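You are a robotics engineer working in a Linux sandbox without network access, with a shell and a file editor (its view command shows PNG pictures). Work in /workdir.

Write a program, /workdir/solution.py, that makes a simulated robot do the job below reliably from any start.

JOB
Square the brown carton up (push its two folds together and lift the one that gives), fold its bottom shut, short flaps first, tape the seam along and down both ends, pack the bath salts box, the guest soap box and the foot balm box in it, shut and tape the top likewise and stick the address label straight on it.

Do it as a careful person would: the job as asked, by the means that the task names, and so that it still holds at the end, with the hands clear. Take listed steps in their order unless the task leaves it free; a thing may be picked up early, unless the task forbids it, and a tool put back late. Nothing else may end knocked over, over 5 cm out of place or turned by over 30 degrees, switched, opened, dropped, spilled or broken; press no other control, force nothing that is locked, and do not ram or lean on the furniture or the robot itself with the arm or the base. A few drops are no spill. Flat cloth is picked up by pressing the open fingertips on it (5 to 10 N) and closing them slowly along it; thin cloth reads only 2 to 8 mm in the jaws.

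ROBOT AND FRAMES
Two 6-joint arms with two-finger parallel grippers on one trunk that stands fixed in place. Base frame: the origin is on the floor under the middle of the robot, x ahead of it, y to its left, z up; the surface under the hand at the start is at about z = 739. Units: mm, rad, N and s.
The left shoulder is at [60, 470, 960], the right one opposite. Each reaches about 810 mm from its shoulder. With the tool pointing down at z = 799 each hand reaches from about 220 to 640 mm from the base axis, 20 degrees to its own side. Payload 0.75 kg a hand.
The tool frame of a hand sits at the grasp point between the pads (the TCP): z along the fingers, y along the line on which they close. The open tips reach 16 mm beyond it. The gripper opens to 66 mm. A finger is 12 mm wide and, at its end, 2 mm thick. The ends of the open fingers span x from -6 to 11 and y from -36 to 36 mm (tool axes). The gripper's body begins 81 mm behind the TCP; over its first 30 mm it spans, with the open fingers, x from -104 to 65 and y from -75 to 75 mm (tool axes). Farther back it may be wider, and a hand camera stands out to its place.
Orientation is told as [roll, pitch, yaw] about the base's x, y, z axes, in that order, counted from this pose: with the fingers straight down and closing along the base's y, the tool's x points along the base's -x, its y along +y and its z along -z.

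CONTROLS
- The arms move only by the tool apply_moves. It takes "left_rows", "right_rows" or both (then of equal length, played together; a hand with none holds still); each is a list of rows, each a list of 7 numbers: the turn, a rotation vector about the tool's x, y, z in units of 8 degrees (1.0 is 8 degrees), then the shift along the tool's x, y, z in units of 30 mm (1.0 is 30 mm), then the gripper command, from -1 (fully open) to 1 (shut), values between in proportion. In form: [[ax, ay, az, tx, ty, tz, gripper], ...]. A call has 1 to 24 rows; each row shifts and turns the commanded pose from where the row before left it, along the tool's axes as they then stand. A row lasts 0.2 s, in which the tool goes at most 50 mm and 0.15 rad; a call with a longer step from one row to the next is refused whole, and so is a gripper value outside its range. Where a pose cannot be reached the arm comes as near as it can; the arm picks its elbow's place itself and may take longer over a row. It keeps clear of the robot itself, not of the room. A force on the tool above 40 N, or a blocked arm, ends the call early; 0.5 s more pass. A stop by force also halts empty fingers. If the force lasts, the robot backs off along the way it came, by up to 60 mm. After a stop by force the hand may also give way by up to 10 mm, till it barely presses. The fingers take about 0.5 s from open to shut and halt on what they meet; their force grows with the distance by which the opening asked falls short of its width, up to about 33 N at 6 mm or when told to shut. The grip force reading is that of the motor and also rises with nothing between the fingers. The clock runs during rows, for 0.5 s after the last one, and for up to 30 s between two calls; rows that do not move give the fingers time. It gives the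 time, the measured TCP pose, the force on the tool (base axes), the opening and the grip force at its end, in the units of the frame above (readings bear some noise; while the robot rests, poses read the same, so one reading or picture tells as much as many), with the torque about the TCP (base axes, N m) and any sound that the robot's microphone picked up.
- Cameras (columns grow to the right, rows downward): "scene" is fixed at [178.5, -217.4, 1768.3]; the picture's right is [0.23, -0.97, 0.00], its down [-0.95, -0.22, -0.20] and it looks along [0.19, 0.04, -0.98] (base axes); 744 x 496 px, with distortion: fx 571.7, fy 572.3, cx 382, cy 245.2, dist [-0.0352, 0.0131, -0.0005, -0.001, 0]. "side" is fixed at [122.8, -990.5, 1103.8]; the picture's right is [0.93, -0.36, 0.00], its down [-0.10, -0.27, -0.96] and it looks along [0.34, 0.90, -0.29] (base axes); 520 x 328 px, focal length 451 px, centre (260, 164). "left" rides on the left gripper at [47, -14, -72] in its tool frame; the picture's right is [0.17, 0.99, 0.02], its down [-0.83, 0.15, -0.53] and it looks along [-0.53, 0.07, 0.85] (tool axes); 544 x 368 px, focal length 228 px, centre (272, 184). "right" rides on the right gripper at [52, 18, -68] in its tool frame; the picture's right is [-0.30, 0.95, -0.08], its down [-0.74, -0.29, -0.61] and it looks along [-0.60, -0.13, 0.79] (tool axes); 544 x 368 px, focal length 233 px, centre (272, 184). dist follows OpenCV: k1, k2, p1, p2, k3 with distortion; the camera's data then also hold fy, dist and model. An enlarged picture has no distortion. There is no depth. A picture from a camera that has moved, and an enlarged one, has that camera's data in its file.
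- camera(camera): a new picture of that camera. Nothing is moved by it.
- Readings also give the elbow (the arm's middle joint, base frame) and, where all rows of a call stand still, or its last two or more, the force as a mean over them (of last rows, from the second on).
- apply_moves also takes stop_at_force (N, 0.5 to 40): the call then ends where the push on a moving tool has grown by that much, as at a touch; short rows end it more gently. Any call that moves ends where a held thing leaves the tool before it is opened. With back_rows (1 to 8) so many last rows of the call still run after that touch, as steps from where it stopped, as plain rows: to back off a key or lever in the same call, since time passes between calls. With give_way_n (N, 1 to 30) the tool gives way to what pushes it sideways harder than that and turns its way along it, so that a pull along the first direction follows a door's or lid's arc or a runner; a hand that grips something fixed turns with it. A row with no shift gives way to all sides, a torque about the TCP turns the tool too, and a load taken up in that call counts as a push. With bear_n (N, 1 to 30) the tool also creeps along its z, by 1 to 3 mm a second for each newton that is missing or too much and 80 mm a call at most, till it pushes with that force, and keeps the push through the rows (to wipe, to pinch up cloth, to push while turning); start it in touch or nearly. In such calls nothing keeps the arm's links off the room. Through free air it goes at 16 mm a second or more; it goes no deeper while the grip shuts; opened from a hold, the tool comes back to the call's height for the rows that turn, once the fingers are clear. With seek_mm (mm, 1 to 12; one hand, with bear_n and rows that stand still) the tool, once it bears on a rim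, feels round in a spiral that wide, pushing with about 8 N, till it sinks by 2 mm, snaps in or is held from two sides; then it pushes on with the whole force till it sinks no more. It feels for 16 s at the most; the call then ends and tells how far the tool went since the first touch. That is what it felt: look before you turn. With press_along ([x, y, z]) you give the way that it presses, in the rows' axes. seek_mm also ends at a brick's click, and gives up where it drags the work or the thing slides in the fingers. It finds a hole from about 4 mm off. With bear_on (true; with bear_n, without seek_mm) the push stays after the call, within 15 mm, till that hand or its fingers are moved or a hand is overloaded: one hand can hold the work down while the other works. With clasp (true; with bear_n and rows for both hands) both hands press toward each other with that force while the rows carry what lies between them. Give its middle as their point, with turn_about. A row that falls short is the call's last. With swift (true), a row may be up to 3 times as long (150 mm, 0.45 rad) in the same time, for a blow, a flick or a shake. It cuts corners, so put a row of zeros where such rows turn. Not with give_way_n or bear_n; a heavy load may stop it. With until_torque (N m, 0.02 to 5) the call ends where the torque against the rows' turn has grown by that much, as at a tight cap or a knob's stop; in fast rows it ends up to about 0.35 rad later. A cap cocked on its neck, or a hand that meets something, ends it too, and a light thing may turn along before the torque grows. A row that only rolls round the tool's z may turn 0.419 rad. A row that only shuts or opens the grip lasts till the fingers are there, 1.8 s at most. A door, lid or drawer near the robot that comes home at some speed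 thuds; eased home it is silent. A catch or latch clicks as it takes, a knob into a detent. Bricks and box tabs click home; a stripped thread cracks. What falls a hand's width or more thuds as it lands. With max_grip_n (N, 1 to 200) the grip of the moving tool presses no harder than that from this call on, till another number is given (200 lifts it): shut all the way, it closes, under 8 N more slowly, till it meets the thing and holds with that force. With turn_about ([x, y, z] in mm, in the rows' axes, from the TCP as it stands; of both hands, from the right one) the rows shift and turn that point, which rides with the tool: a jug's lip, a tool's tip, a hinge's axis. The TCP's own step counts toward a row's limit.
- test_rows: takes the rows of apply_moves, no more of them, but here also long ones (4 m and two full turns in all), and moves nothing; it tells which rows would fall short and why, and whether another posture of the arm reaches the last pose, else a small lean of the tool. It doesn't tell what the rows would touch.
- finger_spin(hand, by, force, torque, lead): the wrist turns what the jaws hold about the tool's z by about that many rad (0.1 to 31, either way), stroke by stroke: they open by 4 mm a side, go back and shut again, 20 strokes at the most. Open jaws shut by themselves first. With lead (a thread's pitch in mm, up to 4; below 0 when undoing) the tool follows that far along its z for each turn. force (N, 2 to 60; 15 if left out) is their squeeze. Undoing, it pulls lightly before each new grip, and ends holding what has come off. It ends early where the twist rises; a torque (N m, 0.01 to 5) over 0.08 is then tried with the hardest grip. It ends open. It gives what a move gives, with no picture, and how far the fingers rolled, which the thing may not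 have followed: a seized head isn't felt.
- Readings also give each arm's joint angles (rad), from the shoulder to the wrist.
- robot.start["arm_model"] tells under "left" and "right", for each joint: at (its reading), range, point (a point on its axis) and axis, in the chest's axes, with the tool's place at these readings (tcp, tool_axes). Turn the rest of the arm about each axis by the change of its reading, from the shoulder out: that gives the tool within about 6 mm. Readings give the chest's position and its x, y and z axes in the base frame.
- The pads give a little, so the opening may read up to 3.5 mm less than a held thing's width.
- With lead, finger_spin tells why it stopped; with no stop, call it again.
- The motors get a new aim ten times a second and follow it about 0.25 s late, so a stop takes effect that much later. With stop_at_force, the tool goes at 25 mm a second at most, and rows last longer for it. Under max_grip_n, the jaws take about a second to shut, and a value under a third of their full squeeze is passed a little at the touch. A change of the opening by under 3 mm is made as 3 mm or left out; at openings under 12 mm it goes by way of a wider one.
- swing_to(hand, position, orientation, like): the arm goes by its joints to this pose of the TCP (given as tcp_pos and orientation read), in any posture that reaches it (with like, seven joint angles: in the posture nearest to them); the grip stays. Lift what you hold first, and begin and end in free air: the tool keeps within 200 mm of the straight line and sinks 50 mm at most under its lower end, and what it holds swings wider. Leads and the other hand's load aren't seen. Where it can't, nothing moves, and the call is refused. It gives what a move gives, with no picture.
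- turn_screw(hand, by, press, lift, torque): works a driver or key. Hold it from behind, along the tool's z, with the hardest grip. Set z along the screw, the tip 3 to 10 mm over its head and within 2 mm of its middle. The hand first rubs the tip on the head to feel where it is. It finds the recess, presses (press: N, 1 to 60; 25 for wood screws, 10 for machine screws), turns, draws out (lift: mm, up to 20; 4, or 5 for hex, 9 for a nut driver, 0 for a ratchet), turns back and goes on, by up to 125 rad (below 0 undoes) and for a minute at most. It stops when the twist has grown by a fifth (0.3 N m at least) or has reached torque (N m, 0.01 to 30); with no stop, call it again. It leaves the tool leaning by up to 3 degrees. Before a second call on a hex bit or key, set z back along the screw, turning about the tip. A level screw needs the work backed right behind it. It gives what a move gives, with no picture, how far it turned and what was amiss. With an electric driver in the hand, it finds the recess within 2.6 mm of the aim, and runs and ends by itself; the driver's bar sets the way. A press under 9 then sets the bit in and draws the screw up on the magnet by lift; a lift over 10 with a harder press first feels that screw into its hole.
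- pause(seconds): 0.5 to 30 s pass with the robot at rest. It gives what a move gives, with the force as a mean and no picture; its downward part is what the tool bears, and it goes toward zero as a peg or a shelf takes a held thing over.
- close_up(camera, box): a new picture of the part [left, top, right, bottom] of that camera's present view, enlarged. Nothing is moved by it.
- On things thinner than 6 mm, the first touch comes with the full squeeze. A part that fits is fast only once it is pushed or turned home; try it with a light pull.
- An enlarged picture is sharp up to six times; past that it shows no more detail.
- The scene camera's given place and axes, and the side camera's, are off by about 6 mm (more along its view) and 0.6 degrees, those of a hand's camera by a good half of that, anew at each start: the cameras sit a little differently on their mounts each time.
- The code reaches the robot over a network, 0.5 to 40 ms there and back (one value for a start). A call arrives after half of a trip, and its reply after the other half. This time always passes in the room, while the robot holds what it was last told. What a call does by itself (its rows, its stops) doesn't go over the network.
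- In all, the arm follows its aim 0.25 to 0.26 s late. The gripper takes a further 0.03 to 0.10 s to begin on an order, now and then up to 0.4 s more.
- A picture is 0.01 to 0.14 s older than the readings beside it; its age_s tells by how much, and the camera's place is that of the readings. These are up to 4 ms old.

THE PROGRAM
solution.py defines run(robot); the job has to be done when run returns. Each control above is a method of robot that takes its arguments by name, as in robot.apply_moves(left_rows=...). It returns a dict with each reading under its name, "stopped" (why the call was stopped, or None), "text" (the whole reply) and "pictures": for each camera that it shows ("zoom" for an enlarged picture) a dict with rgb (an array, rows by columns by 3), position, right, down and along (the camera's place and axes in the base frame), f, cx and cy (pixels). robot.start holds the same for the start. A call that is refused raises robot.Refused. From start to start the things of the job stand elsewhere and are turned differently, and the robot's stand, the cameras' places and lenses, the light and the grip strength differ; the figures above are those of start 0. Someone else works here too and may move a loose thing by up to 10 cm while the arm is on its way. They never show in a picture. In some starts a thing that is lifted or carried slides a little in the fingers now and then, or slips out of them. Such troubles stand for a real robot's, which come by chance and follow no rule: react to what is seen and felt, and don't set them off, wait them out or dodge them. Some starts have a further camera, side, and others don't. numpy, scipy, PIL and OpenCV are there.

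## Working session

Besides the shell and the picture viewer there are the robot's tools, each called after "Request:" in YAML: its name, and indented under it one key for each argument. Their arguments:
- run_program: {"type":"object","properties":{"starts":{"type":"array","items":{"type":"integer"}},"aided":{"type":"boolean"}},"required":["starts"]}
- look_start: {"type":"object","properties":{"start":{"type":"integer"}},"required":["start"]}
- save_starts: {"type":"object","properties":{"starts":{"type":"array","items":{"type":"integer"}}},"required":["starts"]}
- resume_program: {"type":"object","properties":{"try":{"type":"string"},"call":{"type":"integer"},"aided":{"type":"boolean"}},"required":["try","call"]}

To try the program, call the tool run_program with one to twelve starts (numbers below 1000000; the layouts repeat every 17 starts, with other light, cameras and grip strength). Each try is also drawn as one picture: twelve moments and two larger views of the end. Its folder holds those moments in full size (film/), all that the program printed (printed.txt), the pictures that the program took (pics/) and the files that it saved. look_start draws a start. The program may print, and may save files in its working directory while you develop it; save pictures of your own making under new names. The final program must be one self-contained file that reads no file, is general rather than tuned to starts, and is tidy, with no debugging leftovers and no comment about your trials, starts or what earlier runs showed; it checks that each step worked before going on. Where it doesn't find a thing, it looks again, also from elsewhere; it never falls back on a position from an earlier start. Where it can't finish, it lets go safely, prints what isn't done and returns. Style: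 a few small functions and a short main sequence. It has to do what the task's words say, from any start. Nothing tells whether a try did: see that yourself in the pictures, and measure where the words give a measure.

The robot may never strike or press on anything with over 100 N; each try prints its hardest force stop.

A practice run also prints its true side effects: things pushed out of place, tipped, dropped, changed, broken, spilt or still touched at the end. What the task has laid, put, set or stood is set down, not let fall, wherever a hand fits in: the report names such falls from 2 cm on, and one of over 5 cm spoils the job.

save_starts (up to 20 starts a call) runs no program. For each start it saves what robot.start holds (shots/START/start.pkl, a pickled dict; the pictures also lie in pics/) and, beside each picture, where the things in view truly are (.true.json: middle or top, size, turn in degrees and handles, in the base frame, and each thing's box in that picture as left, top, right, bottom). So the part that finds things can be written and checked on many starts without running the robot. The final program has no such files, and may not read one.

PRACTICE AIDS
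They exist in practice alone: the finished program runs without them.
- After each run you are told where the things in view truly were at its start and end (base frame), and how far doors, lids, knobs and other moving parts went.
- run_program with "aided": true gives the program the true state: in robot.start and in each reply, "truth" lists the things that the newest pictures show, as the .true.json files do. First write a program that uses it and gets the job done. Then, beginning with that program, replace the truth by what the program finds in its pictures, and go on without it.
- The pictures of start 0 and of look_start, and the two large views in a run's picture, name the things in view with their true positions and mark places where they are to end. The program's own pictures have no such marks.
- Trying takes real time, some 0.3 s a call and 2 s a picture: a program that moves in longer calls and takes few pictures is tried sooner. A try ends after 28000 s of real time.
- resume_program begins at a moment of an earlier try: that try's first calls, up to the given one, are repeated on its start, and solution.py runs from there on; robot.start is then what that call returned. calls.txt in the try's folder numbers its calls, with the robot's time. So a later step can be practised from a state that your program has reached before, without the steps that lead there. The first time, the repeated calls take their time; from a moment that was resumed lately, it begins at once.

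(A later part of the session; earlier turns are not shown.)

```bash
cd /workdir && wc -l src/*.py dev.py && cat solution.py
```

```text
  165 src/a1_geom.py
   49 src/a2_solids.py
  169 src/b_arms.py
  184 src/c1_sight.py
   39 src/c2_carton.py
  132 src/c3_find.py
   67 src/d_calibrate.py
   96 src/e_cell.py
   95 src/f_boxes.py
  166 src/g_square.py
   95 dev.py
 1257 total
import sys; sys.path.insert(0,'/workdir')
from dev import *
def body(b):
    survey(b); b.workplace=(405,-170,-40); b.angles('surveyed',b.flat,b.table)
    square_up(b); b.angles('squared',b.flat,b.carton.corner)
    stand_up(b); b.park(); b.eyes.around(b.carton.middle,220); b.angles('stood')
run=harness(body)
```

```bash
cd /workdir && cat src/a1_geom.py src/a2_solids.py src/b_arms.py
```

```text
import collections
import contextlib
import itertools
import re

import cv2
import numpy as np
from scipy import ndimage, optimize
from scipy.spatial.transform import Rotation

X, Y, Z = np.eye(3)
HANDS = ("left", "right")


class Failed(Exception):
    """A step of the job could not be done."""


# ---------------------------------------------------------------- geometry (mm, degrees)

def turn(axis, degrees):
    return Rotation.from_rotvec(np.radians(degrees) * np.asarray(axis, float)).as_matrix()


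def rotvec(R):
    return np.degrees(Rotation.from_matrix(R).as_rotvec())


def norm(v):
    return float(np.linalg.norm(v))


def unit(v):
    return np.asarray(v, float) / norm(v)


def sin(degrees):
    return np.sin(np.radians(degrees))


def cos(degrees):
    return np.cos(np.radians(degrees))


def heading(degrees):
    return np.array([cos(degrees), sin(degrees), 0.0])


def bearing(v):
    return float(np.degrees(np.arctan2(v[1], v[0])))


def wrap(degrees, period=360):
    return (degrees + period / 2) % period - period / 2


def leaning(toward, tilt, roll=0):
    """Tool axes with the fingers tilted from straight down toward a level direction."""
    z = sin(tilt) * toward - cos(tilt) * Z
    x = -cos(tilt) * toward - sin(tilt) * Z
    return np.column_stack([x, np.cross(z, x), z]) @ turn(Z, roll)


def tips_at(point, R):
    """The tool pose that puts the fingertips on a point."""
    return np.asarray(point, float) - R @ TIP, R


def shifted(pose, by):
    return pose[0] + by, pose[1]


def between(a, b, t):
    return a[0] + t * (b[0] - a[0]), a[1] @ turn(rotvec(a[1].T @ b[1]), t)


# ---------------------------------------------------------------- the arms' kinematics

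TIP = np.array([2.5, 0, 16])
SHOULDER = {"left": np.array([60.0, 470, 960]), "right": np.array([60.0, -470, 960])}
LIMITS = np.array([[-175, 175], [-104, 70], [2, 178], [-175, 175], [-105, 126], [-175, 175]])


def about_y(a):
    return np.array([[cos(a), 0, sin(a)], [0, 1, 0], [-sin(a), 0, cos(a)]])


def about_z(a):
    return np.array([[cos(a), -sin(a), 0], [sin(a), cos(a), 0], [0, 0, 1]])


def outward(hand, point):
    """The level direction from a shoulder to a point."""
    return heading(bearing(point - SHOULDER[hand]))


def forward(hand, q):
    upper = about_z(q[0]) @ about_y(q[1])
    lower = upper @ about_y(q[2])
    R = lower @ about_z(q[3]) @ about_y(q[4]) @ about_z(q[5])
    return SHOULDER[hand] + upper @ [60, 0, 300] + 300 * lower[:, 2] + 200 * R[:, 2], R


def postures(hand, pose):
    """Both sets of joint angles that give a tool pose; none where it is too far."""
    d = pose[0] - 200 * pose[1][:, 2] - SHOULDER[hand]
    upper, crook = np.hypot(60, 300), bearing([300, 60])
    if norm(d) > 598:
        return []
    bend = np.degrees(np.arccos(max(-1, (d @ d - upper ** 2 - 300 ** 2) / (600 * upper))))
    lift = bearing([d[2], norm(d[:2])]) - bearing([upper + 300 * cos(bend), 300 * sin(bend)]) - crook
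    M = (about_z(bearing(d)) @ about_y(lift + bend + crook)).T @ pose[1]
    nod = np.degrees(np.arccos(np.clip(M[2, 2], -1, 1)))
    return [np.array([bearing(d), lift, bend + crook, bearing(s * M[:2, 2]), s * nod,
                      bearing([-s * M[2, 0], s * M[2, 1]])]) for s in (1, -1)]


def nearest(hand, pose, q):
    """The joint angles for a pose that lie nearest to q; None where it is too far."""
    return min((q + wrap(o - q) for o in postures(hand, pose)), key=lambda o: norm(o - q), default=None)


def nudged(hand, pose, q, by):
    """Where a pose that rides on the hand gets to when the joints turn on from q."""
    (p0, R0), (p1, R1) = forward(hand, q), forward(hand, q + by)
    return p1 + R1 @ R0.T @ (pose[0] - p0), R1 @ R0.T @ pose[1]


def leeway(q):
    """Degrees left to the nearest joint limit, or to a wrist too straight to steer."""
    return float(min(*(q - LIMITS[:, 0]), *(LIMITS[:, 1] - q), abs(q[4]) - 12))


def follow(hand, q, path):
    """The joint angles at the end of a path begun at q, and the least leeway on it."""
    least, a = leeway(q), forward(hand, q)
    for b in path:
        n = int(max(norm(b[0] - a[0]) / 20, norm(rotvec(a[1].T @ b[1])) / 6)) + 1
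        for k in range(1, n + 1):
            q = nearest(hand, between(a, b, k / n), q)
            if q is None:
                return q, -180
            least = min(least, leeway(q))
        a = b
    return q, least


def best_posture(hand, path):
    """The posture in which to begin a path, and the leeway that it keeps."""
    rated = [(q, follow(hand, q, path[1:])[1]) for q in postures(hand, path[0])]
    return max(rated, key=lambda r: min(r[1], 25) - abs(r[0][3]) / 30, default=(None, -180))


def place_with_wrist(hand, q, point):
    """Joint angles that bring the tool to a point with the wrist joints as in q."""
    q = q.copy()
    for _ in range(8):
        p = forward(hand, q)[0]
        if norm(point - p) < 0.1:
            break
        J = np.column_stack([forward(hand, q + e)[0] - p for e in 0.1 * np.eye(6)[:3]]) * 10
        q[:3] += np.clip(np.linalg.solve(J.T @ J + 0.01 * np.eye(3), J.T @ (point - p)), -10, 10)
        q[2] = np.clip(q[2], 30, 170)
    return q


# ---------------------------------------------------------------- solids, as lists of blocks

def block(origin, R, low, high):
    low, high = np.asarray(low, float), np.asarray(high, float)
    return origin + R @ (low + high) / 2, R, np.abs(high - low) / 2


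def finger_blocks(pose, width):
    slices = (4, 16, 8, 5), (-14, 4, 14, 11), (-34, -14, 21, 18), (-75, -34, 29, 22)
    return [block(*pose, [-x, s * width / 2, low], [x, s * (width / 2 + y), high])
            for low, high, x, y in slices for s in (1, -1)]


def body_blocks(hand, pose):
    """The gripper's body with its cameras, the wrist and the forearm."""
    parts = (([-30, -75, -100], [30, 75, -77]), ([-112, -26, -138], [15, 26, -95]),
             ([15, -28, -105], [65, 28, -66]), ([-36, -36, -225], [36, 36, -125]))
    blocks = [block(*pose, *part) for part in parts]
    for q in postures(hand, pose)[:1]:
        blocks.append(block(pose[0] - 200 * pose[1][:, 2], about_z(q[0]) @ about_y(q[1] + q[2]),
                            [-30, -30, -300], [30, 30, 20]))
    return blocks


def gaps(some, others):
    """How far each block is at least from each of the others; below 0 they overlap."""
    ca, Ra, ha = (np.array(v)[:, None] for v in zip(*some))
    cb, Rb, hb = (np.array(v)[None] for v in zip(*others))
    A, B = np.broadcast_arrays(Ra.swapaxes(-1, -2), Rb.swapaxes(-1, -2))
    across = np.cross(A[:, :, :, None], B[:, :, None]).reshape(*A.shape[:2], 9, 3) + 1e-9
    axes = np.concatenate([A, B, across / np.linalg.norm(across, axis=-1, keepdims=True)], axis=2)
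    spans = sum((np.abs(axes @ R) * h[:, :, None]).sum(-1) for R, h in ((Ra, ha), (Rb, hb)))
    return (np.abs((axes * (ca - cb)[:, :, None]).sum(-1)) - spans).max(-1)


def hand_blocks(hand, pose, width=66):
    return finger_blocks(pose, width) + body_blocks(hand, pose)


def gap(some, others):
    return float(gaps(some, others).min()) if some and others else np.inf


def corners(blocks):
    return np.array([c + R @ (h * s) for c, R, h in blocks for s in itertools.product((1, -1), repeat=3)])


TRUNK = [block(np.zeros(3), np.eye(3), [-200, -600, 600], [172, 600, 842])]


# ---------------------------------------------------------------- moving

DOWN = np.diag([-1.0, 1, -1])


class Arms:
    """Moves the two hands and keeps the books on what they were last told."""

    def __init__(self, robot):
        self.robot, self.now, self.sounds = robot, robot.start, []
        self.grip = {h: -1.0 for h in HANDS}
        self.offsets = {h: np.zeros(6) for h in HANDS}
        self.aim, self.sent, self.unsure = {}, {}, set()
        self.take_stock(*HANDS)

    def call(self, control, **arguments):
        reply = getattr(self.robot, control)(**arguments)
        if "left_tcp_pos" in reply:
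            self.now = reply
        self.sounds += re.findall(r"rip|snap|thud", " ".join(re.findall(r"heard.*", reply["text"])))
        return reply

    def take_stock(self, *hands):
        for hand in hands:
            self.aim[hand], self.sent[hand] = self.pose(hand), self.reading(hand)
        self.unsure.update(hands)

    def reading(self, hand):
        R = Rotation.from_euler("xyz", self.now[hand + "_orientation"]).as_matrix()
        return np.array(self.now[hand + "_tcp_pos"]), R @ DOWN

    def joints(self, hand):
        q = np.degrees(self.now[hand + "_joint angles"])[[0, 1, 3, 4, 5, 6]]
        return q * ([-1, 1, 1, -1, 1, -1] if hand == "left" else 1) + self.offsets[hand]

    def pose(self, hand):
        return nudged(hand, self.reading(hand), self.joints(hand) - self.offsets[hand], self.offsets[hand])

    def tips(self, hand):
        p, R = self.pose(hand)
        return p + R @ TIP

    def width(self, hand):
        return self.now[hand + "_grip_width"]

    def as_read(self, hand, way):
        """What the arm has to be told in order to go truly through these poses."""
        q, told = self.joints(hand), []
        for pose in way:
            q = q if (near := nearest(hand, pose, q)) is None else near
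            told.append(nudged(hand, pose, q, -self.offsets[hand]))
        return told

    def play(self, ways, **options):
        """Send lists of poses, a row for each. Tells whether all of them were run."""
        count = max(map(len, ways.values()))
        told = {h: [self.sent[h]] + self.as_read(h, w + w[-1:] * (count - len(w))) for h, w in ways.items()}
        parts = [max(row_count(w[i], w[i + 1], 49, 8.5) for w in told.values()) for i in range(count)]
        told = {h: w[:1] + [between(a, b, (k + 1) / n) for a, b, n in zip(w, w[1:], parts) for k in range(n)]
                for h, w in told.items()}
        for i in range(0, sum(parts), 24):
            rows = {h + "_rows": [np.r_[rotvec(a[1].T @ b[1]) / 8, a[1].T @ (b[0] - a[0]) / 30, self.grip[h]].tolist()
                                  for a, b in zip(w[i:i + 24], w[i + 1:])] for h, w in told.items()}
            reply = self.call("apply_moves", **rows, **options)
            short = re.search(r"(left|right) hand out of reach.*?row (\d+)", reply["text"])
            self.sent.update({h: w[i + int(short[2]) if short else min(i + 24, sum(parts))] for h, w in told.items()})
            if reply["stopped"] or short:
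                self.aim.update({h: nudged(h, self.sent[h], self.joints(h), self.offsets[h]) for h in ways})
                self.take_stock(*(HANDS if reply["stopped"] else [short[1]]))
                return False
        self.aim.update({h: w[-1] for h, w in ways.items()})
        return True

    def move(self, left=None, right=None, speed=150, rest=0, **options):
        """Take one hand or both in straight lines through a pose or a list of poses."""
        paths = as_paths(left, right)
        ways = {h: [self.aim[h]] for h in paths}
        for i in range(max(map(len, paths.values()))):
            legs = {h: (ways[h][-1], p[min(i, len(p) - 1)]) for h, p in paths.items()}
            n = max(row_count(a, b, speed / 5, min(8, speed / 15)) for a, b in legs.values())
            for h, (a, b) in legs.items():
                ways[h] += [between(a, b, k / n) for k in range(1, n + 1)]
        return self.play({h: w[1:] + w[-1:] * rest for h, w in ways.items()}, **options)

    def shift(self, left=None, right=None, **options):
        return self.move(**{h: shifted(self.aim[h], by) for h, by in zip(HANDS, (left, right))
                            if by is not None}, **options)

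    def settle(self, left=None, right=None, within=2.0, pressing=np.zeros(3)):
        """Aim past what the soft joints leave undone till the hands are as wanted, but for the way they press."""
        goals = {h: p[0] for h, p in as_paths(left, right).items()}
        for _ in range(4):
            lags = {h: (np.eye(3) - np.outer(pressing, pressing)) @ (p - self.pose(h)[0]) for h, (p, _) in goals.items()}
            fixes = {h: (self.aim[h][0] + np.clip(lag, -20, 20), goals[h][1] @ self.pose(h)[1].T @ self.aim[h][1])
                     for h, lag in lags.items() if norm(lag) > within}
            if not fixes or not self.move(**fixes):
                break

    def arrive(self, left=None, right=None, within=2.0, **options):
        """Move, and settle on the last poses."""
        if not self.move(left, right, **options):
            raise Failed("an arm was stopped on its way")
        self.settle(**{h: path[-1] for h, path in as_paths(left, right).items()}, within=within)

    def leading(self, hand, pose):
        """A pose plus the lead by which the aim now runs ahead of the hand."""
        p, R = self.pose(hand)
        return pose[0] + self.aim[hand][0] - p, self.aim[hand][1] @ R.T @ pose[1]

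    def track(self, left=None, right=None, speed=100):
        """Follow paths under load, pose by pose, making up for what the joints give."""
        paths = as_paths(left, right)
        return all(self.move(**{h: self.leading(h, pose) for h, pose in zip(paths, poses)}, speed=speed)
                   for poses in zip(*paths.values()))

    def jaws(self, rest=3, force=200, **widths):
        self.grip.update({h: 1 - w / 33 for h, w in widths.items()})
        return self.play({h: [self.aim[h]] * (1 + rest) for h in widths}, max_grip_n=force)

    def reach(self, left=None, right=None, height=1060, **widths):
        """Go through free air to where paths begin, in postures that suit the whole paths."""
        self.grip.update({h[:-6]: 1 - w / 33 for h, w in widths.items()})
        goals = {h: best_posture(h, path) for h, path in as_paths(left, right).items()}
        if min(room for _, room in goals.values()) < 0:
            raise Failed("a place is out of reach")
        if not any(self.play({h: swing(h, self.joints(h), q, height) + [forward(h, q)] * 2
                               for h, (q, _) in goals.items()}) for _ in range(3)):
            raise Failed("an arm was stopped on its way")
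        for hand in self.unsure & set(goals):
            p, R = self.sent[hand]
            with contextlib.suppress(self.robot.Refused):
                self.call("swing_to", hand=hand, position=p.tolist(), like=list(self.now[hand + "_joint angles"]),
                          orientation=Rotation.from_matrix(R @ DOWN).as_euler("xyz").tolist())
                self.unsure.remove(hand)


def swing(hand, q, goal, height):
    """Poses that lead up, across and down from one posture to another, turning the wrist while high."""
    way, ends = [q], [forward(hand, q)[0], forward(hand, goal)[0]]
    high = [SHOULDER[hand] + outward(hand, p) * np.clip(norm((p - SHOULDER[hand])[:2]), 330, 500)
            + Z * (max(height, p[2]) - SHOULDER[hand][2]) for p in ends]
    for point, wrist in (high[0], q[3:]), (high[1], goal[3:]), (ends[1], goal[3:]):
        p, w = forward(hand, q)[0], q[3:].copy()
        steps = np.linspace(0, 1, int(max(norm(point - p) / 10, np.abs(wrist - w).sum() / 3)) + 2)[1:]
        steerable = np.cumsum((np.abs(w[1] + steps * (wrist[1] - w[1])) > 20) + 0.001)
        for t, twist in zip(steps, steerable / steerable[-1]):
            q = place_with_wrist(hand, np.r_[q[:3], w + [twist, t, t] * (wrist - w)], p + t * (point - p))
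            way.append(q)
    return thinned(hand, way + [goal])


def as_paths(left, right):
    return {h: [p] if isinstance(p, tuple) else list(p) for h, p in zip(HANDS, (left, right)) if p is not None}


def thinned(hand, way):
    """As few poses of a fine joint path as a row's limits allow."""
    kept = way[:1]
    for q, ahead in zip(way, way[1:]):
        if row_count(forward(hand, kept[-1]), forward(hand, ahead), 46, 8) > 1 or np.abs(ahead - kept[-1]).max() > 14:
            kept.append(q)
    return [forward(hand, q) for q in kept[1:] + way[-1:]]


def row_count(a, b, step, angle):
    return int(max(norm(b[0] - a[0]) / step, norm(rotvec(a[1].T @ b[1])) / angle)) + 1
```

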